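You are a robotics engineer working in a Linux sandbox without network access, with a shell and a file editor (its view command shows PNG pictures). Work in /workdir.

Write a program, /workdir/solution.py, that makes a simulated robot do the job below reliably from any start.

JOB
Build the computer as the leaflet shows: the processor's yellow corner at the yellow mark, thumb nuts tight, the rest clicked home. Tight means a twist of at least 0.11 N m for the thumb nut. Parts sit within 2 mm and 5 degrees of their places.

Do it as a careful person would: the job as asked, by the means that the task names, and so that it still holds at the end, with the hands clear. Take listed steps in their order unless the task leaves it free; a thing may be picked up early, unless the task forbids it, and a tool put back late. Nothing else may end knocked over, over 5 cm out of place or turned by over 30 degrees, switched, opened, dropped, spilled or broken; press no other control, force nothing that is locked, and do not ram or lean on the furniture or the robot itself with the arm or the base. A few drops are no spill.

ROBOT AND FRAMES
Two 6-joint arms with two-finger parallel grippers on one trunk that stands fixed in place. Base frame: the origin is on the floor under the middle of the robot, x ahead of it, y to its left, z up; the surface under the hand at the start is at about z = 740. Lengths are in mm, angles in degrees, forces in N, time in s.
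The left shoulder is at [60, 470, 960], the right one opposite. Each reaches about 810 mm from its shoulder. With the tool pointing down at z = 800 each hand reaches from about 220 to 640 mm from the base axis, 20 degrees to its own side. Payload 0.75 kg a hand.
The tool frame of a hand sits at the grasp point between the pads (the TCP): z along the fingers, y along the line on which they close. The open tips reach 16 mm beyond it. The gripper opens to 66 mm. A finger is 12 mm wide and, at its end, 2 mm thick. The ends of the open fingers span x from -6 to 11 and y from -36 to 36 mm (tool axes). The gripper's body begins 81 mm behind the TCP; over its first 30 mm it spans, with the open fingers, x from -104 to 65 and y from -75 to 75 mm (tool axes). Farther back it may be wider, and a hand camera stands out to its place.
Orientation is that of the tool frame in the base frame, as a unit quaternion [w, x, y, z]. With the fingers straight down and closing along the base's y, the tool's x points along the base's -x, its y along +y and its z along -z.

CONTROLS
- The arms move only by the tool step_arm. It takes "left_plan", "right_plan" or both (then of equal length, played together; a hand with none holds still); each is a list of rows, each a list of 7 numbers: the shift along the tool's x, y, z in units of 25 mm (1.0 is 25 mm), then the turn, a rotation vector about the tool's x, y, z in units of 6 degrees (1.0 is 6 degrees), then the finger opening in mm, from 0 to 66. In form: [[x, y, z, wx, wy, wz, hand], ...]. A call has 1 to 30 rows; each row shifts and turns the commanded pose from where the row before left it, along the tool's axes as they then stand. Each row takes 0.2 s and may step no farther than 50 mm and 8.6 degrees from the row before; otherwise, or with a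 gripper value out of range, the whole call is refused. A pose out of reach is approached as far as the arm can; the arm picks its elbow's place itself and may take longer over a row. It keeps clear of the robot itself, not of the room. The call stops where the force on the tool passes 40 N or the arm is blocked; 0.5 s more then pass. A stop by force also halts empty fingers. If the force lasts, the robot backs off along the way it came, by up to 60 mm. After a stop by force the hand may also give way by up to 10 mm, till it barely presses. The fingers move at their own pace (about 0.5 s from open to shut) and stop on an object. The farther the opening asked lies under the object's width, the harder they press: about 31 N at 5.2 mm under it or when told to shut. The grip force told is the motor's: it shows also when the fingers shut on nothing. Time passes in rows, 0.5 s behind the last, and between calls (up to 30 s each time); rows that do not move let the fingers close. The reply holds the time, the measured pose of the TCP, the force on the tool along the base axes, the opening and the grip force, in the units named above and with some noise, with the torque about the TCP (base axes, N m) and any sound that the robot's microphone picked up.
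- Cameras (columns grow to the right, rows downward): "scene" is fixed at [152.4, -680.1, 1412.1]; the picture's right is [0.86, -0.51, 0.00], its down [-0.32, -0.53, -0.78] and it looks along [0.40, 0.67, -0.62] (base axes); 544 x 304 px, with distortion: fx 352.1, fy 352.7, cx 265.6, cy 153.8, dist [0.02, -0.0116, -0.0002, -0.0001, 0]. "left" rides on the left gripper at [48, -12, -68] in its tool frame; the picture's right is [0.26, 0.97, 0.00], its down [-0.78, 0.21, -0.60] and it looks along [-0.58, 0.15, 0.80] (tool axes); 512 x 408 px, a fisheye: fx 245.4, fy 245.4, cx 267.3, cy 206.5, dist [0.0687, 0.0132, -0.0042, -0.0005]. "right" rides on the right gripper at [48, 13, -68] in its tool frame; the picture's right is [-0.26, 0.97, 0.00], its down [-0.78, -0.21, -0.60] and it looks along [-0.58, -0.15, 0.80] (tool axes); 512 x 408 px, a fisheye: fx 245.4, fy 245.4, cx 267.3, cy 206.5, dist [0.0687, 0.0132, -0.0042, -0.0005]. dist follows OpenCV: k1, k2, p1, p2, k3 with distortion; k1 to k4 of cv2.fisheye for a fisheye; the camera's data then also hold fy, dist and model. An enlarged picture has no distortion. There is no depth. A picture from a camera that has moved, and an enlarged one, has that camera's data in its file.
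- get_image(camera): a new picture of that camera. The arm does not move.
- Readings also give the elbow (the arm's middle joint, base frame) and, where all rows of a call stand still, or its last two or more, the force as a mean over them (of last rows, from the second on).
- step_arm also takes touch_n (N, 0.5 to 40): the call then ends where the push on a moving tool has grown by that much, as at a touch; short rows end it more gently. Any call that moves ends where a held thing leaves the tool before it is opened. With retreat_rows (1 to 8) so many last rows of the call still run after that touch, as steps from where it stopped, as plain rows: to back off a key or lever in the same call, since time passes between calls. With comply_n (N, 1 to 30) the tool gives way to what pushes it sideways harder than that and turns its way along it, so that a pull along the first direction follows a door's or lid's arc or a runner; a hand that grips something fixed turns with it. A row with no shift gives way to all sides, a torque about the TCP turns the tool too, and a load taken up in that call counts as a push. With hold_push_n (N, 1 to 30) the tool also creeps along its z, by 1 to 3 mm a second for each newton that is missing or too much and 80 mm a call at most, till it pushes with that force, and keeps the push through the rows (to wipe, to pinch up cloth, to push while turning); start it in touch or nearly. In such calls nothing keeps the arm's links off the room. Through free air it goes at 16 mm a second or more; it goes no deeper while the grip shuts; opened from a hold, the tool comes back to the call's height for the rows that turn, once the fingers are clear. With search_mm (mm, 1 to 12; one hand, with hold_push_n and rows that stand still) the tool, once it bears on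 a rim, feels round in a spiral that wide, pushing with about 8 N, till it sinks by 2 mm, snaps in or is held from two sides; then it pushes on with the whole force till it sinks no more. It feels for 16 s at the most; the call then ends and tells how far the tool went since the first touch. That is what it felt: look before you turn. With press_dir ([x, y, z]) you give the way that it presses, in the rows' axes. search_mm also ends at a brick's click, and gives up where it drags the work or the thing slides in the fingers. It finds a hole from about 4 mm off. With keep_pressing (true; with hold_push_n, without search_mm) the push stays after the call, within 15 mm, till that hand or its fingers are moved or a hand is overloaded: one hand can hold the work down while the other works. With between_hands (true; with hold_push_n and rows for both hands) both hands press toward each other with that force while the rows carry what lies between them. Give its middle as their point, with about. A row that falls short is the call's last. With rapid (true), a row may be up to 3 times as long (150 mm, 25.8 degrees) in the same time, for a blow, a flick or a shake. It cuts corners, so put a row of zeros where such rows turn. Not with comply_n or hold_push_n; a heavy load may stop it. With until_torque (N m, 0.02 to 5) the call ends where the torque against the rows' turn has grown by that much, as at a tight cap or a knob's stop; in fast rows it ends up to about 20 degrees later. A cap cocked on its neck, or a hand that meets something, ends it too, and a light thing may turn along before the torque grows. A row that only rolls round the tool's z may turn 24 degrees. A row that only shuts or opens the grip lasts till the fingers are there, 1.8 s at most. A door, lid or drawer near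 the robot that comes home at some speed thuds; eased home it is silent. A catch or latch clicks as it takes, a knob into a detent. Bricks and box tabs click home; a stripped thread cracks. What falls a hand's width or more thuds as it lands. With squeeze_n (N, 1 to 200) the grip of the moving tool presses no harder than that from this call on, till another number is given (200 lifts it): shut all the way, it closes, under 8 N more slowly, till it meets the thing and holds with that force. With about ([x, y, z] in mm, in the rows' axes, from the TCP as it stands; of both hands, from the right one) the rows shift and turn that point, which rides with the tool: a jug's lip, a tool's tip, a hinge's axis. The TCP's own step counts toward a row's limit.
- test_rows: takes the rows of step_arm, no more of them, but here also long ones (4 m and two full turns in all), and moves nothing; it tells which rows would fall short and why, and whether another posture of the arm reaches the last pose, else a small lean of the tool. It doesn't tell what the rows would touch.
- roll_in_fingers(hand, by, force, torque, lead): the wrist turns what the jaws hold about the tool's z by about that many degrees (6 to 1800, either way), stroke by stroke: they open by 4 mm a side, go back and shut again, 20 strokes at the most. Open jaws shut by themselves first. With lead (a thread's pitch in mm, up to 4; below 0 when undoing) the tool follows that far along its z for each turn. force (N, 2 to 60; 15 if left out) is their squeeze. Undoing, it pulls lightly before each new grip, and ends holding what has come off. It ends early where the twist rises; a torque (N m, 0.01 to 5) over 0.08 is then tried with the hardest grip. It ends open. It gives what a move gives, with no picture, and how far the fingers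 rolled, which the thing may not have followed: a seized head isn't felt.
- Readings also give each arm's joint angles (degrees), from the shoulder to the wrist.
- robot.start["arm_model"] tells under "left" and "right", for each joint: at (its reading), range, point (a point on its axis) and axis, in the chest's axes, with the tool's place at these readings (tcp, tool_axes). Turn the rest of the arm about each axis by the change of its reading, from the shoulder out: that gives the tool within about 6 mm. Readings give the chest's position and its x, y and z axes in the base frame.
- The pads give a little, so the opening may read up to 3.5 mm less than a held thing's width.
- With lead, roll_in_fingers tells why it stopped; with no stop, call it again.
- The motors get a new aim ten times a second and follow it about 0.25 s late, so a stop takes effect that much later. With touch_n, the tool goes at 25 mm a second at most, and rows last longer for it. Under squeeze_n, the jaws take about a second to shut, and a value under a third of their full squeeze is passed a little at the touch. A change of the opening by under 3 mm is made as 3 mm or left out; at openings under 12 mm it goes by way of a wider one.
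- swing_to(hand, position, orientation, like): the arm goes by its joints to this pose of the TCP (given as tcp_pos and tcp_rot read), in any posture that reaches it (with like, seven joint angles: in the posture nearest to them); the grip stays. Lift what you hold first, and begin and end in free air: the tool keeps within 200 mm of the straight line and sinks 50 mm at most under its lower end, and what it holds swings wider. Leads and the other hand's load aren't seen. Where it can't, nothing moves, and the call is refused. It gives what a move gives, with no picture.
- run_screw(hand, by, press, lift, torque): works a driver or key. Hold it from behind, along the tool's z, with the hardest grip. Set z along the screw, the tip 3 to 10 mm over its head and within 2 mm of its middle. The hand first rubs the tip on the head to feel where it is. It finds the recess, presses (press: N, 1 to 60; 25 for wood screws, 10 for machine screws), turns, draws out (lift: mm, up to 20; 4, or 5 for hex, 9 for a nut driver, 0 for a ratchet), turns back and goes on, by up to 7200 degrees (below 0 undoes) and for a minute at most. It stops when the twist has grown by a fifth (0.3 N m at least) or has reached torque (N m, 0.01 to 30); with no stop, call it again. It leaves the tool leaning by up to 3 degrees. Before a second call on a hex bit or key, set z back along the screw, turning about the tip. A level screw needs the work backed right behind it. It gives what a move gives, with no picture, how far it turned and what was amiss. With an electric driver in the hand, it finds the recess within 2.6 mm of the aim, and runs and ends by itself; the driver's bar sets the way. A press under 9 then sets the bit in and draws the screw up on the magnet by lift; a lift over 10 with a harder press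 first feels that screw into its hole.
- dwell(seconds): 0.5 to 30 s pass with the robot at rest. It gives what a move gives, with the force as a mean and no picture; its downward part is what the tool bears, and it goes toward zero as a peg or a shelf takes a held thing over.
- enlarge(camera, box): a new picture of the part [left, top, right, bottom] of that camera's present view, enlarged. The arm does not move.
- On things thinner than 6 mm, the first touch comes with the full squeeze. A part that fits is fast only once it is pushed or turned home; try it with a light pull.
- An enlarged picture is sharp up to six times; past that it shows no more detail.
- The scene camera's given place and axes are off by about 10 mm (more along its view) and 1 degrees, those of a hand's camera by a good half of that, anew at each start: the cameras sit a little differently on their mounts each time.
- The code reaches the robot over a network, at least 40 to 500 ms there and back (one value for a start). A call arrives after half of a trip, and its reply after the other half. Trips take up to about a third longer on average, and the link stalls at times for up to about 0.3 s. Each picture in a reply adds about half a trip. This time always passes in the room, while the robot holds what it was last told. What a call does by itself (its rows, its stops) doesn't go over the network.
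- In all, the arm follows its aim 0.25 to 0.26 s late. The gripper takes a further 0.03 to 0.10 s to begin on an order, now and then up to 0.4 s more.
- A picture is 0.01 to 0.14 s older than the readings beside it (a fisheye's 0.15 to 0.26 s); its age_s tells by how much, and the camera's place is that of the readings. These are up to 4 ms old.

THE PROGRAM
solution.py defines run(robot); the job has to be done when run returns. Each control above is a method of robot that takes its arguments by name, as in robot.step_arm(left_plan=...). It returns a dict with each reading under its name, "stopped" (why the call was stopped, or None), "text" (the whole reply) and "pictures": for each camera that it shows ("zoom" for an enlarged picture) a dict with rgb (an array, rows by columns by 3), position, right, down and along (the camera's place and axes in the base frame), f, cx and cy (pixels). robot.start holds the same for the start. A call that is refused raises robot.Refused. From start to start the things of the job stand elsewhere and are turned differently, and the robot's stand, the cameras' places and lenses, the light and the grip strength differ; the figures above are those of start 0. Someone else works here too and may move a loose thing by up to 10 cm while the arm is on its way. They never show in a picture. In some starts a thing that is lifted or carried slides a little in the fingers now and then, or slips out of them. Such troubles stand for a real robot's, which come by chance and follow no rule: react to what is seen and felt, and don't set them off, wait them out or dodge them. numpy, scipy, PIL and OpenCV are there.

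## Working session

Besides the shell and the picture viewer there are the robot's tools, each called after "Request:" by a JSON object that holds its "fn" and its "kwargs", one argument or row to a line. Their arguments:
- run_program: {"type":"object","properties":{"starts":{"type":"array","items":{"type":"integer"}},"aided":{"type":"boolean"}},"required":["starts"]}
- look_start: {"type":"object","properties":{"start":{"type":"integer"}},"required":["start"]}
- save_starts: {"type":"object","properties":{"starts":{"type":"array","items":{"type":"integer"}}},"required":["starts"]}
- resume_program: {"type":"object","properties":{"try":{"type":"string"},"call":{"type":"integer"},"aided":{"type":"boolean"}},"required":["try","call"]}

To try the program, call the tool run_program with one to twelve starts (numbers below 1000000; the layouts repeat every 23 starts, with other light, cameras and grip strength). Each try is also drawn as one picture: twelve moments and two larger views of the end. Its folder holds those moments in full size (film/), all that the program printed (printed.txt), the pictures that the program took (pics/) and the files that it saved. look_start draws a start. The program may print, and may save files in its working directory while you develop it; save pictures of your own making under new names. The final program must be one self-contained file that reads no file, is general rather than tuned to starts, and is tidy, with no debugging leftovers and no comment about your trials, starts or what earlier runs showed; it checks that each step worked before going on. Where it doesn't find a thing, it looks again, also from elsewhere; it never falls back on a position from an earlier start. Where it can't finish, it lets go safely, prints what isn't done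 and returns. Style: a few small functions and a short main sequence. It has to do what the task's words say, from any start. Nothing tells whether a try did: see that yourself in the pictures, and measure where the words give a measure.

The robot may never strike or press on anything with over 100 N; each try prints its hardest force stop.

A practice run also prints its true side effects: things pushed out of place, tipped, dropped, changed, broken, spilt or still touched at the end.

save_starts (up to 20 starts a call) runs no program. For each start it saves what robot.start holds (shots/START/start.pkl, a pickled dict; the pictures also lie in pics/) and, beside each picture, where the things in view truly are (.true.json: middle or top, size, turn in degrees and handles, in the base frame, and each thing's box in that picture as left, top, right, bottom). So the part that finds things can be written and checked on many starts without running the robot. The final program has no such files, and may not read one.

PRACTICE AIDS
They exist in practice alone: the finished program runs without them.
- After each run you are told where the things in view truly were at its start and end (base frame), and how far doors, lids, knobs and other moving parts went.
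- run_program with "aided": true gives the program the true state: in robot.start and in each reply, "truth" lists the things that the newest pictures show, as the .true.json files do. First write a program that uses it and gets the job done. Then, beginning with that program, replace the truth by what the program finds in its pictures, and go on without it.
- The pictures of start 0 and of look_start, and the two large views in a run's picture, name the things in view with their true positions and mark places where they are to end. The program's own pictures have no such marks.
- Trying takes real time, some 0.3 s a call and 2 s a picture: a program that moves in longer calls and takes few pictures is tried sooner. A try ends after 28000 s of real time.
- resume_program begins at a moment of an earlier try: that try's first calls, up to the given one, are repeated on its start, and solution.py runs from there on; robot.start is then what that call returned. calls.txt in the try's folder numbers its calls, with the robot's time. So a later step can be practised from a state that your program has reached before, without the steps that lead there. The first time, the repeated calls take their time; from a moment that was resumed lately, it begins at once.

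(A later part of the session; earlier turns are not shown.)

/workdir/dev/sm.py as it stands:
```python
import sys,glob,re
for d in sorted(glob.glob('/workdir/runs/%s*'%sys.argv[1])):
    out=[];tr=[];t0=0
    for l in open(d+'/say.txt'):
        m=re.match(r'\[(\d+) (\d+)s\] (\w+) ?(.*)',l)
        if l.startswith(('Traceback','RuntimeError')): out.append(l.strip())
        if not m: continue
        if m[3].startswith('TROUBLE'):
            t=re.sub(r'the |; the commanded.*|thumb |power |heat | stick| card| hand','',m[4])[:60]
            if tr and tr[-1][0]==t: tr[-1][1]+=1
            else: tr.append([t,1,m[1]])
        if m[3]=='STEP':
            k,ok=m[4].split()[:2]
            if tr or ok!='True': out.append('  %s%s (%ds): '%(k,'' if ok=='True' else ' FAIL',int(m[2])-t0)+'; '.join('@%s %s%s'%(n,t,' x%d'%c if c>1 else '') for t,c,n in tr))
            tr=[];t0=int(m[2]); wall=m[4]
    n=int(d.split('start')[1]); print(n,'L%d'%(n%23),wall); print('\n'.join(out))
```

Request:
{"fn": "run_program", "kwargs": {
  "starts": [460,464,466,467,469,471,472,473,475,479,481,482]
}}

```text
start 460: the program ran to its end; ended at 3841 s after 1777 calls; force stops 0; side effects: none; picture: runs/059_start460/film.png
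truly, at the start (base frame, mm): green motherboard middle [550.0, 270.0, 775.0], turned -90.0 degrees; processor middle [385.0, 190.0, 760.0], turned -90.0 degrees; copper cooler middle [385.0, 310.0, 766.0], turned -90.0 degrees; thumb nut middle [380.0, 115.0, 769.0], turned -90.0 degrees; thumb nut middle [405.0, 44.0, 756.0], turned -73.0 degrees; thumb nut middle [380.0, 11.0, 769.0], turned -90.0 degrees; thumb nut middle [309.0, -42.0, 751.0], turned -121.0 degrees; cooler fan middle [380.0, -110.0, 755.0], turned -90.0 degrees; purple heat sink middle [365.0, -205.0, 755.0], turned -90.0 degrees; memory stick middle [590.0, -215.0, 768.0], turned -90.0 degrees; memory stick middle [590.0, -260.0, 768.0], turned -90.0 degrees; graphics card middle [480.0, -337.0, 787.0], turned -90.0 degrees; sound card middle [445.0, -227.0, 756.0], turned -173.0 degrees; teal drive middle [610.0, -320.0, 798.0], turned -90.0 degrees; teal drive middle [610.0, -380.0, 798.0], turned -90.0 degrees; green power button middle [360.0, -310.0, 761.0], turned -90.0 degrees
truly, at the end (base frame, mm): green motherboard middle [510.0, 18.0, 781.0], turned -89.0 degrees; processor middle [552.0, 31.0, 772.0], turned -89.0 degrees; copper cooler middle [552.0, 32.0, 793.0], turned -89.0 degrees; thumb nut middle [598.0, 110.0, 789.0], turned -155.0 degrees; thumb nut middle [551.0, 83.0, 804.0], turned 76.0 degrees; thumb nut middle [421.0, -73.0, 789.0], turned -145.0 degrees; thumb nut middle [553.0, -21.0, 804.0], turned 157.0 degrees; cooler fan middle [552.0, 32.0, 814.0], turned 1.0 degrees; purple heat sink middle [494.0, 43.0, 777.0], turned -89.0 degrees; memory stick middle [541.0, -47.0, 788.0], turned -89.0 degrees; memory stick middle [542.0, -69.0, 788.0], turned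 -89.0 degrees; graphics card middle [458.0, 31.0, 808.0], turned -89.0 degrees; sound card middle [422.0, 58.0, 801.0], turned -88.0 degrees; teal drive middle [562.0, -112.0, 808.0], turned -89.0 degrees; teal drive middle [562.0, -146.0, 808.0], turned -90.0 degrees; green power button middle [437.0, -132.0, 773.0], turned -89.0 degrees
failed steps []

start 464: the program ran to its end; ended at 3314 s after 1725 calls; force stops 0; side effects: none; picture: runs/059_start464/film.png
truly, at the start (base frame, mm): green motherboard middle [550.0, 270.0, 775.0], turned -90.0 degrees; processor middle [385.0, 190.0, 760.0], turned -90.0 degrees; copper cooler middle [352.0, 339.0, 766.0], turned -176.0 degrees; thumb nut middle [380.0, 115.0, 769.0], turned -90.0 degrees; thumb nut middle [386.0, 42.0, 756.0], turned 179.0 degrees; thumb nut middle [380.0, 11.0, 769.0], turned -90.0 degrees; thumb nut middle [380.0, -41.0, 769.0], turned -90.0 degrees; cooler fan middle [380.0, -110.0, 755.0], turned -90.0 degrees; purple heat sink middle [307.0, 76.0, 752.0], turned 81.0 degrees; memory stick middle [590.0, -215.0, 768.0], turned -90.0 degrees; memory stick middle [590.0, -260.0, 768.0], turned -90.0 degrees; graphics card middle [480.0, -337.0, 787.0], turned -90.0 degrees; sound card middle [415.0, -341.0, 780.0], turned -90.0 degrees; teal drive middle [610.0, -320.0, 798.0], turned -90.0 degrees; teal drive middle [610.0, -380.0, 798.0], turned -90.0 degrees; green power button middle [360.0, -310.0, 761.0], turned -90.0 degrees
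truly, at the end (base frame, mm): green motherboard middle [530.0, -13.0, 781.0], turned -89.0 degrees; copper cooler middle [572.0, -1.0, 793.0], turned -89.0 degrees; thumb nut middle [571.0, 51.0, 804.0], turned -171.0 degrees; thumb nut middle [572.0, -53.0, 804.0], turned 67.0 degrees; thumb nut middle [619.0, 78.0, 789.0], turned -150.0 degrees; thumb nut middle [442.0, -105.0, 789.0], turned -149.0 degrees; cooler fan middle [572.0, -1.0, 814.0], turned 1.0 degrees; purple heat sink middle [514.0, 12.0, 777.0], turned 91.0 degrees; memory stick middle [561.0, -79.0, 788.0], turned -89.0 degrees; memory stick middle [561.0, -101.0, 788.0], turned -89.0 degrees; graphics card middle [478.0, 0.0, 808.0], turned -89.0 degrees; sound card middle [441.0, 27.0, 801.0], turned -89.0 degrees; teal drive middle [582.0, -145.0, 808.0], turned -90.0 degrees; teal drive middle [583.0, -179.0, 808.0], turned -89.0 degrees; green power button middle [457.0, -164.0, 773.0], turned -90.0 degrees
failed steps []

start 466: the program ran to its end; ended at 3812 s after 2139 calls; force stops 0; side effects: none; picture: runs/059_start466/film.png
truly, at the start (base frame, mm): green motherboard middle [550.0, 270.0, 775.0], turned -90.0 degrees; processor middle [385.0, 190.0, 760.0], turned -90.0 degrees; copper cooler middle [385.0, 310.0, 766.0], turned -90.0 degrees; thumb nut middle [380.0, 115.0, 769.0], turned -90.0 degrees; thumb nut middle [380.0, 63.0, 769.0], turned -90.0 degrees; thumb nut middle [380.0, 11.0, 769.0], turned -90.0 degrees; thumb nut middle [318.0, -50.0, 753.0], turned -169.0 degrees; cooler fan middle [380.0, -110.0, 755.0], turned -90.0 degrees; purple heat sink middle [365.0, -205.0, 755.0], turned -90.0 degrees; memory stick middle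 [590.0, -215.0, 768.0], turned -90.0 degrees; memory stick middle [590.0, -260.0, 768.0], turned -90.0 degrees; graphics card middle [480.0, -337.0, 787.0], turned -90.0 degrees; sound card middle [415.0, -341.0, 780.0], turned -90.0 degrees; teal drive middle [610.0, -320.0, 798.0], turned -90.0 degrees; teal drive middle [610.0, -380.0, 798.0], turned -90.0 degrees; green power button middle [360.0, -310.0, 761.0], turned -90.0 degrees
truly, at the end (base frame, mm): green motherboard middle [539.0, -17.0, 781.0], turned -89.0 degrees; copper cooler middle [581.0, -4.0, 793.0], turned -89.0 degrees; thumb nut middle [581.0, -57.0, 804.0], turned 172.0 degrees; thumb nut middle [628.0, 73.0, 789.0], turned -152.0 degrees; thumb nut middle [449.0, -108.0, 789.0], turned -159.0 degrees; thumb nut middle [580.0, 47.0, 804.0], turned 38.0 degrees; cooler fan middle [581.0, -4.0, 814.0], turned 1.0 degrees; purple heat sink middle [523.0, 7.0, 777.0], turned -89.0 degrees; memory stick middle [570.0, -83.0, 788.0], turned -90.0 degrees; memory stick middle [570.0, -105.0, 788.0], turned -89.0 degrees; graphics card middle [487.0, -4.0, 808.0], turned -90.0 degrees; sound card middle [450.0, 23.0, 801.0], turned -90.0 degrees; teal drive middle [589.0, -149.0, 808.0], turned -89.0 degrees; teal drive middle [590.0, -183.0, 808.0], turned -89.0 degrees; green power button middle [465.0, -168.0, 773.0], turned -90.0 degrees
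failed steps []

start 467: the program ran to its end; ended at 5560 s after 2634 calls; force stops 0; side effects: none; picture: runs/059_start467/film.png
truly, at the start (base frame, mm): green motherboard middle [600.0, 220.0, 775.0], turned -90.0 degrees; processor middle [435.0, 140.0, 760.0], turned -90.0 degrees; copper cooler middle [435.0, 260.0, 766.0], turned -90.0 degrees; thumb nut middle [340.0, 75.0, 748.0], turned -114.0 degrees; thumb nut middle [399.0, 12.0, 756.0], turned 172.0 degrees; thumb nut middle [347.0, -19.0, 748.0], turned -172.0 degrees; thumb nut middle [354.0, -112.0, 748.0], turned 145.0 degrees; cooler fan middle [430.0, -160.0, 755.0], turned -90.0 degrees; purple heat sink middle [415.0, -255.0, 755.0], turned -90.0 degrees; memory stick middle [640.0, -265.0, 768.0], turned -90.0 degrees; memory stick middle [640.0, -310.0, 768.0], turned -90.0 degrees; graphics card middle [530.0, -387.0, 787.0], turned -90.0 degrees; sound card middle [465.0, -391.0, 780.0], turned -90.0 degrees; teal drive middle [660.0, -370.0, 798.0], turned -90.0 degrees; teal drive middle [660.0, -430.0, 798.0], turned -90.0 degrees; green power button middle [410.0, -360.0, 761.0], turned -90.0 degrees
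truly, at the end (base frame, mm): green motherboard middle [568.0, -56.0, 781.0], turned -78.0 degrees; processor middle [606.0, -35.0, 772.0], turned -78.0 degrees; copper cooler middle [401.0, 193.0, 766.0], turned 19.0 degrees; thumb nut middle [637.0, 51.0, 789.0], turned -91.0 degrees; thumb nut middle [399.0, 12.0, 756.0], turned 169.0 degrees; thumb nut middle [498.0, -162.0, 789.0], turned 136.0 degrees; thumb nut middle [354.0, -112.0, 748.0], turned 145.0 degrees; cooler fan middle [430.0, -160.0, 755.0], turned -90.0 degrees; purple heat sink middle [547.0, -35.0, 777.0], turned -78.0 degrees; memory stick middle [610.0, -115.0, 788.0], turned -78.0 degrees; memory stick middle [615.0, -136.0, 788.0], turned -78.0 degrees; graphics card middle [514.0, -53.0, 808.0], turned -78.0 degrees; sound card middle [473.0, -34.0, 801.0], turned -79.0 degrees; teal drive middle [643.0, -175.0, 808.0], turned -78.0 degrees; teal drive middle [650.0, -208.0, 808.0], turned -78.0 degrees; green power button middle [525.0, -218.0, 773.0], turned -78.0 degrees
failed steps [4, 5, 6, 8]

start 469: the program ran to its end; ended at 4266 s after 1926 calls; force stops 0; side effects: none; picture: runs/059_start469/film.png
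truly, at the start (base frame, mm): green motherboard middle [600.0, 270.0, 775.0], turned -90.0 degrees; processor middle [435.0, 190.0, 760.0], turned -90.0 degrees; copper cooler middle [435.0, 310.0, 766.0], turned -90.0 degrees; thumb nut middle [362.0, 136.0, 752.0], turned 162.0 degrees; thumb nut middle [358.0, 85.0, 752.0], turned 179.0 degrees; thumb nut middle [354.0, 19.0, 752.0], turned -169.0 degrees; thumb nut middle [364.0, -127.0, 751.0], turned -113.0 degrees; cooler fan middle [430.0, -110.0, 755.0], turned -90.0 degrees; purple heat sink middle [415.0, -205.0, 755.0], turned -90.0 degrees; memory stick middle [640.0, -215.0, 768.0], turned -90.0 degrees; memory stick middle [640.0, -260.0, 768.0], turned -90.0 degrees; graphics card middle [530.0, -338.0, 787.0], turned -90.0 degrees; sound card middle [465.0, -341.0, 780.0], turned -90.0 degrees; teal drive middle [660.0, -320.0, 798.0], turned -90.0 degrees; teal drive middle [660.0, -380.0, 798.0], turned -90.0 degrees; green power button middle [410.0, -310.0, 761.0], turned -90.0 degrees
truly, at the end (base frame, mm): green motherboard middle [567.0, -3.0, 781.0], turned -84.0 degrees; copper cooler middle [607.0, 13.0, 793.0], turned -84.0 degrees; thumb nut middle [613.0, -39.0, 804.0], turned 112.0 degrees; thumb nut middle [647.0, 95.0, 789.0], turned 94.0 degrees; thumb nut middle [601.0, 65.0, 804.0], turned 65.0 degrees; thumb nut middle [487.0, -103.0, 789.0], turned 113.0 degrees; cooler fan middle [607.0, 13.0, 814.0], turned -84.0 degrees; purple heat sink middle [548.0, 20.0, 777.0], turned -84.0 degrees; memory stick middle [603.0, -66.0, 788.0], turned -84.0 degrees; memory stick middle [606.0, -88.0, 788.0], turned -84.0 degrees; graphics card middle [513.0, 5.0, 808.0], turned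 -84.0 degrees; sound card middle [475.0, 28.0, 801.0], turned -84.0 degrees; teal drive middle [630.0, -130.0, 808.0], turned -84.0 degrees; teal drive middle [634.0, -164.0, 808.0], turned -84.0 degrees; green power button middle [508.0, -161.0, 773.0], turned -84.0 degrees
failed steps []

start 471: the program ran to its end; ended at 3758 s after 1705 calls; force stops 0; side effects: none; picture: runs/059_start471/film.png
truly, at the start (base frame, mm): green motherboard middle [550.0, 270.0, 775.0], turned -90.0 degrees; processor middle [385.0, 190.0, 760.0], turned -90.0 degrees; copper cooler middle [385.0, 310.0, 766.0], turned -90.0 degrees; thumb nut middle [380.0, 115.0, 769.0], turned -90.0 degrees; thumb nut middle [301.0, 77.0, 748.0], turned -166.0 degrees; thumb nut middle [306.0, 33.0, 748.0], turned 157.0 degrees; thumb nut middle [294.0, -58.0, 748.0], turned -34.0 degrees; cooler fan middle [380.0, -110.0, 755.0], turned -90.0 degrees; purple heat sink middle [365.0, -205.0, 755.0], turned -90.0 degrees; memory stick middle [590.0, -215.0, 768.0], turned -90.0 degrees; memory stick middle [590.0, -260.0, 768.0], turned -90.0 degrees; graphics card middle [480.0, -338.0, 787.0], turned -90.0 degrees; sound card middle [415.0, -341.0, 780.0], turned -90.0 degrees; teal drive middle [610.0, -320.0, 798.0], turned -90.0 degrees; teal drive middle [610.0, -380.0, 798.0], turned -90.0 degrees; green power button middle [360.0, -310.0, 761.0], turned -90.0 degrees
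truly, at the end (base frame, mm): green motherboard middle [530.0, 53.0, 781.0], turned -90.0 degrees; copper cooler middle [572.0, 66.0, 793.0], turned -90.0 degrees; thumb nut middle [440.0, -37.0, 789.0], turned -157.0 degrees; thumb nut middle [619.0, 143.0, 789.0], turned 95.0 degrees; thumb nut middle [572.0, 13.0, 804.0], turned 126.0 degrees; thumb nut middle [572.0, 117.0, 804.0], turned 31.0 degrees; cooler fan middle [572.0, 66.0, 814.0], turned 0.0 degrees; purple heat sink middle [514.0, 78.0, 777.0], turned -90.0 degrees; memory stick middle [560.0, -13.0, 788.0], turned -90.0 degrees; memory stick middle [560.0, -35.0, 788.0], turned -90.0 degrees; graphics card middle [478.0, 67.0, 808.0], turned -90.0 degrees; sound card middle [442.0, 94.0, 801.0], turned -91.0 degrees; teal drive middle [580.0, -79.0, 808.0], turned -90.0 degrees; teal drive middle [580.0, -113.0, 808.0], turned -90.0 degrees; green power button middle [455.0, -97.0, 773.0], turned -89.0 degrees
failed steps []

start 472: the program ran to its end; ended at 3427 s after 1787 calls; force stops 0; side effects: none; picture: runs/059_start472/film.png
truly, at the start (base frame, mm): green motherboard middle [550.0, 270.0, 775.0], turned -90.0 degrees; processor middle [385.0, 190.0, 760.0], turned -90.0 degrees; copper cooler middle [385.0, 310.0, 766.0], turned -90.0 degrees; thumb nut middle [299.0, 166.0, 748.0], turned 158.0 degrees; thumb nut middle [380.0, 63.0, 769.0], turned -90.0 degrees; thumb nut middle [380.0, 11.0, 769.0], turned -90.0 degrees; thumb nut middle [302.0, -85.0, 751.0], turned 161.0 degrees; cooler fan middle [380.0, -110.0, 755.0], turned -90.0 degrees; purple heat sink middle [365.0, -205.0, 755.0], turned -90.0 degrees; memory stick middle [590.0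, -215.0, 768.0], turned -90.0 degrees; memory stick middle [590.0, -260.0, 768.0], turned -90.0 degrees; graphics card middle [480.0, -338.0, 787.0], turned -90.0 degrees; sound card middle [415.0, -341.0, 780.0], turned -90.0 degrees; teal drive middle [610.0, -320.0, 798.0], turned -90.0 degrees; teal drive middle [610.0, -380.0, 798.0], turned -90.0 degrees; green power button middle [360.0, -310.0, 761.0], turned -90.0 degrees
truly, at the end (base frame, mm): green motherboard middle [531.0, -16.0, 781.0], turned -90.0 degrees; copper cooler middle [574.0, -4.0, 793.0], turned -90.0 degrees; thumb nut middle [573.0, -56.0, 804.0], turned 108.0 degrees; thumb nut middle [622.0, 74.0, 789.0], turned -144.0 degrees; thumb nut middle [442.0, -105.0, 789.0], turned -142.0 degrees; thumb nut middle [574.0, 48.0, 804.0], turned 58.0 degrees; cooler fan middle [574.0, -4.0, 814.0], turned 0.0 degrees; purple heat sink middle [515.0, 9.0, 777.0], turned -90.0 degrees; memory stick middle [561.0, -82.0, 788.0], turned -90.0 degrees; memory stick middle [561.0, -104.0, 788.0], turned -90.0 degrees; graphics card middle [479.0, -2.0, 808.0], turned -90.0 degrees; sound card middle [443.0, 25.0, 801.0], turned -90.0 degrees; teal drive middle [582.0, -148.0, 808.0], turned -90.0 degrees; teal drive middle [582.0, -182.0, 808.0], turned -90.0 degrees; green power button middle [457.0, -165.0, 773.0], turned -90.0 degrees
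failed steps []

start 473: the program ran to its end; ended at 3666 s after 1955 calls; force stops 0; side effects: none; picture: runs/059_start473/film.png
truly, at the start (base frame, mm): green motherboard middle [550.0, 270.0, 775.0], turned -90.0 degrees; processor middle [385.0, 190.0, 760.0], turned -90.0 degrees; copper cooler middle [385.0, 310.0, 766.0], turned -90.0 degrees; thumb nut middle [380.0, 115.0, 769.0], turned -90.0 degrees; thumb nut middle [409.0, 57.0, 756.0], turned 33.0 degrees; thumb nut middle [336.0, 35.0, 756.0], turned -167.0 degrees; thumb nut middle [304.0, -25.0, 748.0], turned -156.0 degrees; cooler fan middle [380.0, -110.0, 755.0], turned -90.0 degrees; purple heat sink middle [321.0, -383.0, 755.0], turned -51.0 degrees; memory stick middle [590.0, -215.0, 768.0], turned -90.0 degrees; memory stick middle [590.0, -260.0, 768.0], turned -90.0 degrees; graphics card middle [480.0, -337.0, 787.0], turned -90.0 degrees; sound card middle [415.0, -341.0, 780.0], turned -90.0 degrees; teal drive middle [610.0, -320.0, 798.0], turned -90.0 degrees; teal drive middle [610.0, -380.0, 798.0], turned -90.0 degrees; green power button middle [360.0, -310.0, 761.0], turned -90.0 degrees
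truly, at the end (base frame, mm): green motherboard middle [510.0, 17.0, 781.0], turned -89.0 degrees; copper cooler middle [552.0, 30.0, 793.0], turned 90.0 degrees; thumb nut middle [421.0, -74.0, 789.0], turned -148.0 degrees; thumb nut middle [551.0, 81.0, 804.0], turned 56.0 degrees; thumb nut middle [552.0, -23.0, 804.0], turned 69.0 degrees; thumb nut middle [599.0, 108.0, 789.0], turned 112.0 degrees; cooler fan middle [552.0, 30.0, 814.0], turned 1.0 degrees; purple heat sink middle [494.0, 42.0, 777.0], turned 91.0 degrees; memory stick middle [541.0, -49.0, 788.0], turned -89.0 degrees; memory stick middle [541.0, -71.0, 788.0], turned -89.0 degrees; graphics card middle [458.0, 30.0, 808.0], turned -89.0 degrees; sound card middle [422.0, 57.0, 801.0], turned -90.0 degrees; teal drive middle [561.0, -114.0, 808.0], turned -89.0 degrees; teal drive middle [562.0, -148.0, 808.0], turned -89.0 degrees; green power button middle [437.0, -133.0, 773.0], turned -89.0 degrees
failed steps []

start 475: the program ran to its end; ended at 3397 s after 1749 calls; force stops 0; side effects: none; picture: runs/059_start475/film.png
truly, at the start (base frame, mm): green motherboard middle [550.0, 270.0, 775.0], turned -90.0 degrees; processor middle [385.0, 190.0, 760.0], turned -90.0 degrees; copper cooler middle [385.0, 310.0, 766.0], turned -90.0 degrees; thumb nut middle [380.0, 115.0, 769.0], turned -90.0 degrees; thumb nut middle [355.0, 62.0, 756.0], turned 53.0 degrees; thumb nut middle [380.0, 11.0, 769.0], turned -90.0 degrees; thumb nut middle [313.0, -144.0, 752.0], turned 161.0 degrees; cooler fan middle [380.0, -110.0, 755.0], turned -90.0 degrees; purple heat sink middle [365.0, -205.0, 755.0], turned -90.0 degrees; memory stick middle [590.0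, -215.0, 768.0], turned -90.0 degrees; memory stick middle [590.0, -260.0, 768.0], turned -90.0 degrees; graphics card middle [480.0, -337.0, 787.0], turned -90.0 degrees; sound card middle [415.0, -341.0, 780.0], turned -90.0 degrees; teal drive middle [610.0, -320.0, 798.0], turned -90.0 degrees; teal drive middle [610.0, -380.0, 798.0], turned -90.0 degrees; green power button middle [360.0, -310.0, 761.0], turned -90.0 degrees
truly, at the end (base frame, mm): green motherboard middle [538.0, -14.0, 781.0], turned -89.0 degrees; copper cooler middle [580.0, -1.0, 793.0], turned -89.0 degrees; thumb nut middle [579.0, 51.0, 804.0], turned 174.0 degrees; thumb nut middle [581.0, -53.0, 804.0], turned 99.0 degrees; thumb nut middle [625.0, 79.0, 789.0], turned -144.0 degrees; thumb nut middle [449.0, -105.0, 789.0], turned 110.0 degrees; cooler fan middle [580.0, -1.0, 814.0], turned 1.0 degrees; purple heat sink middle [521.0, 11.0, 777.0], turned -89.0 degrees; memory stick middle [569.0, -79.0, 788.0], turned -89.0 degrees; memory stick middle [570.0, -101.0, 788.0], turned -89.0 degrees; graphics card middle [486.0, -2.0, 808.0], turned -89.0 degrees; sound card middle [449.0, 25.0, 801.0], turned -89.0 degrees; teal drive middle [590.0, -144.0, 808.0], turned -89.0 degrees; teal drive middle [591.0, -178.0, 808.0], turned -88.0 degrees; green power button middle [466.0, -165.0, 773.0], turned -89.0 degrees
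failed steps []

start 479: the program ran to its end; ended at 3619 s after 1927 calls; force stops 0; side effects: none; picture: runs/059_start479/film.png
truly, at the start (base frame, mm): green motherboard middle [600.0, 270.0, 775.0], turned -90.0 degrees; processor middle [435.0, 190.0, 760.0], turned -90.0 degrees; copper cooler middle [435.0, 310.0, 766.0], turned -90.0 degrees; thumb nut middle [430.0, 115.0, 769.0], turned -90.0 degrees; thumb nut middle [430.0, 63.0, 769.0], turned -90.0 degrees; thumb nut middle [430.0, 11.0, 769.0], turned -90.0 degrees; thumb nut middle [343.0, -31.0, 748.0], turned -145.0 degrees; cooler fan middle [430.0, -110.0, 755.0], turned -90.0 degrees; purple heat sink middle [395.0, -388.0, 755.0], turned -115.0 degrees; memory stick middle [640.0, -215.0, 768.0], turned -90.0 degrees; memory stick middle [640.0, -260.0, 768.0], turned -90.0 degrees; graphics card middle [530.0, -338.0, 787.0], turned -90.0 degrees; sound card middle [465.0, -341.0, 780.0], turned -90.0 degrees; teal drive middle [660.0, -320.0, 798.0], turned -90.0 degrees; teal drive middle [660.0, -380.0, 798.0], turned -90.0 degrees; green power button middle [424.0, -239.0, 761.0], turned 159.0 degrees
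truly, at the end (base frame, mm): green motherboard middle [568.0, -2.0, 781.0], turned -89.0 degrees; copper cooler middle [610.0, 11.0, 793.0], turned -89.0 degrees; thumb nut middle [610.0, 62.0, 804.0], turned -176.0 degrees; thumb nut middle [657.0, 89.0, 789.0], turned -144.0 degrees; thumb nut middle [479.0, -93.0, 789.0], turned -156.0 degrees; thumb nut middle [611.0, -42.0, 804.0], turned -54.0 degrees; cooler fan middle [610.0, 11.0, 814.0], turned 1.0 degrees; purple heat sink middle [552.0, 22.0, 777.0], turned 91.0 degrees; memory stick middle [599.0, -68.0, 788.0], turned -90.0 degrees; memory stick middle [599.0, -90.0, 788.0], turned -90.0 degrees; graphics card middle [516.0, 11.0, 808.0], turned -89.0 degrees; sound card middle [480.0, 38.0, 801.0], turned -90.0 degrees; teal drive middle [620.0, -133.0, 808.0], turned -89.0 degrees; teal drive middle [620.0, -167.0, 808.0], turned -90.0 degrees; green power button middle [495.0, -153.0, 773.0], turned -24.0 degrees
failed steps []

start 481: the program ran to its end; ended at 3259 s after 1546 calls; force stops 0; side effects: none; picture: runs/059_start481/film.png
truly, at the start (base frame, mm): green motherboard middle [550.0, 220.0, 775.0], turned -90.0 degrees; processor middle [385.0, 140.0, 760.0], turned -90.0 degrees; copper cooler middle [385.0, 260.0, 766.0], turned -90.0 degrees; thumb nut middle [380.0, 65.0, 769.0], turned -90.0 degrees; thumb nut middle [383.0, -12.0, 756.0], turned -127.0 degrees; thumb nut middle [305.0, -37.0, 748.0], turned 152.0 degrees; thumb nut middle [311.0, -135.0, 752.0], turned -142.0 degrees; cooler fan middle [380.0, -160.0, 755.0], turned -90.0 degrees; purple heat sink middle [326.0, -274.0, 755.0], turned 176.0 degrees; memory stick middle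 [590.0, -265.0, 768.0], turned -90.0 degrees; memory stick middle [590.0, -310.0, 768.0], turned -90.0 degrees; graphics card middle [480.0, -388.0, 787.0], turned -90.0 degrees; sound card middle [415.0, -391.0, 780.0], turned -90.0 degrees; teal drive middle [610.0, -370.0, 798.0], turned -90.0 degrees; teal drive middle [610.0, -430.0, 798.0], turned -90.0 degrees; green power button middle [360.0, -360.0, 761.0], turned -90.0 degrees
truly, at the end (base frame, mm): green motherboard middle [552.0, 0.0, 781.0], turned -83.0 degrees; processor middle [366.0, -220.0, 750.0], turned -175.0 degrees; copper cooler middle [386.0, 260.0, 766.0], turned -90.0 degrees; thumb nut middle [630.0, 101.0, 789.0], turned -137.0 degrees; thumb nut middle [382.0, -11.0, 756.0], turned 166.0 degrees; thumb nut middle [472.0, -99.0, 789.0], turned 146.0 degrees; thumb nut middle [311.0, -134.0, 752.0], turned 156.0 degrees; cooler fan middle [381.0, -160.0, 755.0], turned -90.0 degrees; purple heat sink middle [533.0, 23.0, 777.0], turned 97.0 degrees; memory stick middle [589.0, -62.0, 788.0], turned -84.0 degrees; memory stick middle [592.0, -83.0, 788.0], turned -84.0 degrees; graphics card middle [499.0, 8.0, 808.0], turned -83.0 degrees; sound card middle [460.0, 31.0, 801.0], turned -84.0 degrees; teal drive middle [616.0, -124.0, 808.0], turned -83.0 degrees; teal drive middle [620.0, -158.0, 808.0], turned -84.0 degrees; green power button middle [494.0, -157.0, 773.0], turned 52.0 degrees
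failed steps [3, 4, 5, 6, 8]

start 482: the program ran to its end; ended at 3672 s after 2003 calls; force stops 0; side effects: none; picture: runs/059_start482/film.png
truly, at the start (base frame, mm): green motherboard middle [550.0, 370.0, 775.0], turned -90.0 degrees; processor middle [385.0, 290.0, 760.0], turned -90.0 degrees; copper cooler middle [385.0, 410.0, 766.0], turned -90.0 degrees; thumb nut middle [380.0, 215.0, 769.0], turned -90.0 degrees; thumb nut middle [354.0, 157.0, 756.0], turned 167.0 degrees; thumb nut middle [301.0, 36.0, 751.0], turned -179.0 degrees; thumb nut middle [309.0, -38.0, 752.0], turned -124.0 degrees; cooler fan middle [380.0, -10.0, 755.0], turned -90.0 degrees; purple heat sink middle [300.0, -119.0, 747.0], turned -93.0 degrees; memory stick middle [590.0, -115.0, 768.0], turned -90.0 degrees; memory stick middle [590.0, -160.0, 768.0], turned -90.0 degrees; graphics card middle [480.0, -238.0, 787.0], turned -90.0 degrees; sound card middle [415.0, -241.0, 780.0], turned -90.0 degrees; teal drive middle [610.0, -220.0, 798.0], turned -90.0 degrees; teal drive middle [610.0, -280.0, 798.0], turned -90.0 degrees; green power button middle [388.0, -134.0, 761.0], turned -154.0 degrees
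truly, at the end (base frame, mm): green motherboard middle [530.0, 86.0, 781.0], turned -84.0 degrees; copper cooler middle [571.0, 103.0, 793.0], turned -83.0 degrees; thumb nut middle [576.0, 51.0, 804.0], turned -180.0 degrees; thumb nut middle [565.0, 155.0, 804.0], turned -83.0 degrees; thumb nut middle [610.0, 185.0, 789.0], turned 143.0 degrees; thumb nut middle [451.0, -14.0, 789.0], turned 97.0 degrees; cooler fan middle [571.0, 103.0, 814.0], turned -84.0 degrees; purple heat sink middle [511.0, 109.0, 777.0], turned -84.0 degrees; memory stick middle [567.0, 24.0, 788.0], turned -84.0 degrees; memory stick middle [569.0, 2.0, 788.0], turned -84.0 degrees; graphics card middle [477.0, 94.0, 808.0], turned -83.0 degrees; sound card middle [438.0, 117.0, 801.0], turned -84.0 degrees; teal drive middle [595.0, -40.0, 808.0], turned -83.0 degrees; teal drive middle [599.0, -74.0, 808.0], turned -83.0 degrees; green power button middle [473.0, -71.0, 773.0], turned 128.0 degrees
failed steps []
```

```bash
cd /workdir/dev; python sm.py 059 2>&1 | cut -c1-260 | head -120
```

```text
460 L0 15 True wall 3632 cpu 489

464 L4 15 True wall 3331 cpu 475

466 L6 15 True wall 3765 cpu 585
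  0 (427s): @88 motherboard slipped out of fingers x2
  3 (316s): @675 processor slipped out of fingers
  12 (150s): @1823 graphics is not where it was
467 L7 15 True wall 4708 cpu 1047
  2 (776s): @549 nut is not on its stud
  4 FAIL (2372s): @948 no can take cooler to its place x8
469 L9 15 True wall 3767 cpu 575
  6 (585s): @1032 nut has slid too far in fingers
471 L11 15 True wall 3495 cpu 497

472 L12 15 True wall 3590 cpu 518
  3 (173s): @522 processor slipped out of fingers
473 L13 15 True wall 3669 cpu 526
  4 (217s): @625 cooler slipped out of fingers
  12 (133s): @1656 graphics is not where it was
475 L15 15 True wall 3417 cpu 485

479 L19 15 True wall 3614 cpu 537
  8 (263s): @1159 something is in way of fingers
481 L21 15 True wall 3530 cpu 697
  2 (597s): @438 nut is not on its stud
  3 FAIL (629s): @575 no can take processor to its place x8
  12 (197s): @1173 graphics is not where it was
  13 (194s): @1302 button slipped out of fingers
482 L22 15 True wall 3668 cpu 571
  6 (485s): @1010 nut slipped out of fingers
  7 (222s): @1230 sink slipped out of fingers
```

```bash
cd /workdir/dev; wc -l src/*.py; cat lg.py; cat vc.py | head -60
```

```text
   216 src/a_geom.py
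   208 src/b_vision.py
   250 src/c_kit.py
    70 src/d_kin.py
   304 src/e_arm.py
   185 src/f_scene.py
   167 src/f_search.py
   314 src/g_plan.py
   358 src/h_skills.py
    62 src/i_screw.py
   114 src/j_drag.py
   168 src/k_main.py
  2416 total
import sys,glob,re
d=glob.glob('/workdir/runs/%s*'%sys.argv[1])[0]; a,b=int(sys.argv[2]),int(sys.argv[3]); w=int(sys.argv[4]) if len(sys.argv)>4 else 150
pat=sys.argv[5] if len(sys.argv)>5 else ''
for l in open(d+'/say.txt'):
    m=re.match(r'\[(\d+) |   #(\d+)',l)
    if m and a<=int(m[1] or m[2])<=b and re.search(pat,l): print(re.sub(r' +',' ',l.strip()).replace('[ ','[').replace(' ]',']').replace('0. ','0 ')[:w])
# python vc.py cols scale run/start:call[:w|z|r] ...   overlays of the looks logged at these calls
import sys
ARG=sys.argv[:]; __name__='x'
exec(open('/workdir/dev/vl.py').read())
os.system('rm -f /workdir/v/a.png')
ims=[];LL={};lab=[]
for a in ARG[3:]:
    run,call,*m=a.split(':'); m=m[0] if m else 'wz'
    if run not in LL: LL={run:load('%s_start%s'%tuple(run.split('/')))}
    es=[e for e in LL[run] if e[2] and e[0]<=int(call)]; es=[e for e in es if e[0]==es[-1][0]]
    for e in es[-2:]:
        sc,shots=unpack(e)
        for k,s in enumerate(shots):
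            if 'wz'[k] not in m: continue
            z=float(ARG[2])*512/max(s.size); s.rgb=(255*(s.rgb/255.)**.75).astype(np.uint8)
            ims.append(cv2.resize(s.rgb[:,:,::-1],None,fx=z,fy=z,interpolation=cv2.INTER_CUBIC) if 'r' in m else overlay(s,[sc.bench]+[p for p in sc.parts if p.seen]+sc.hands(),[],z,7/z))
            lab.append('%s #%d %s'%(run,e[0],e[1]))
show(mont(ims,int(ARG[1]),1,lab))
```

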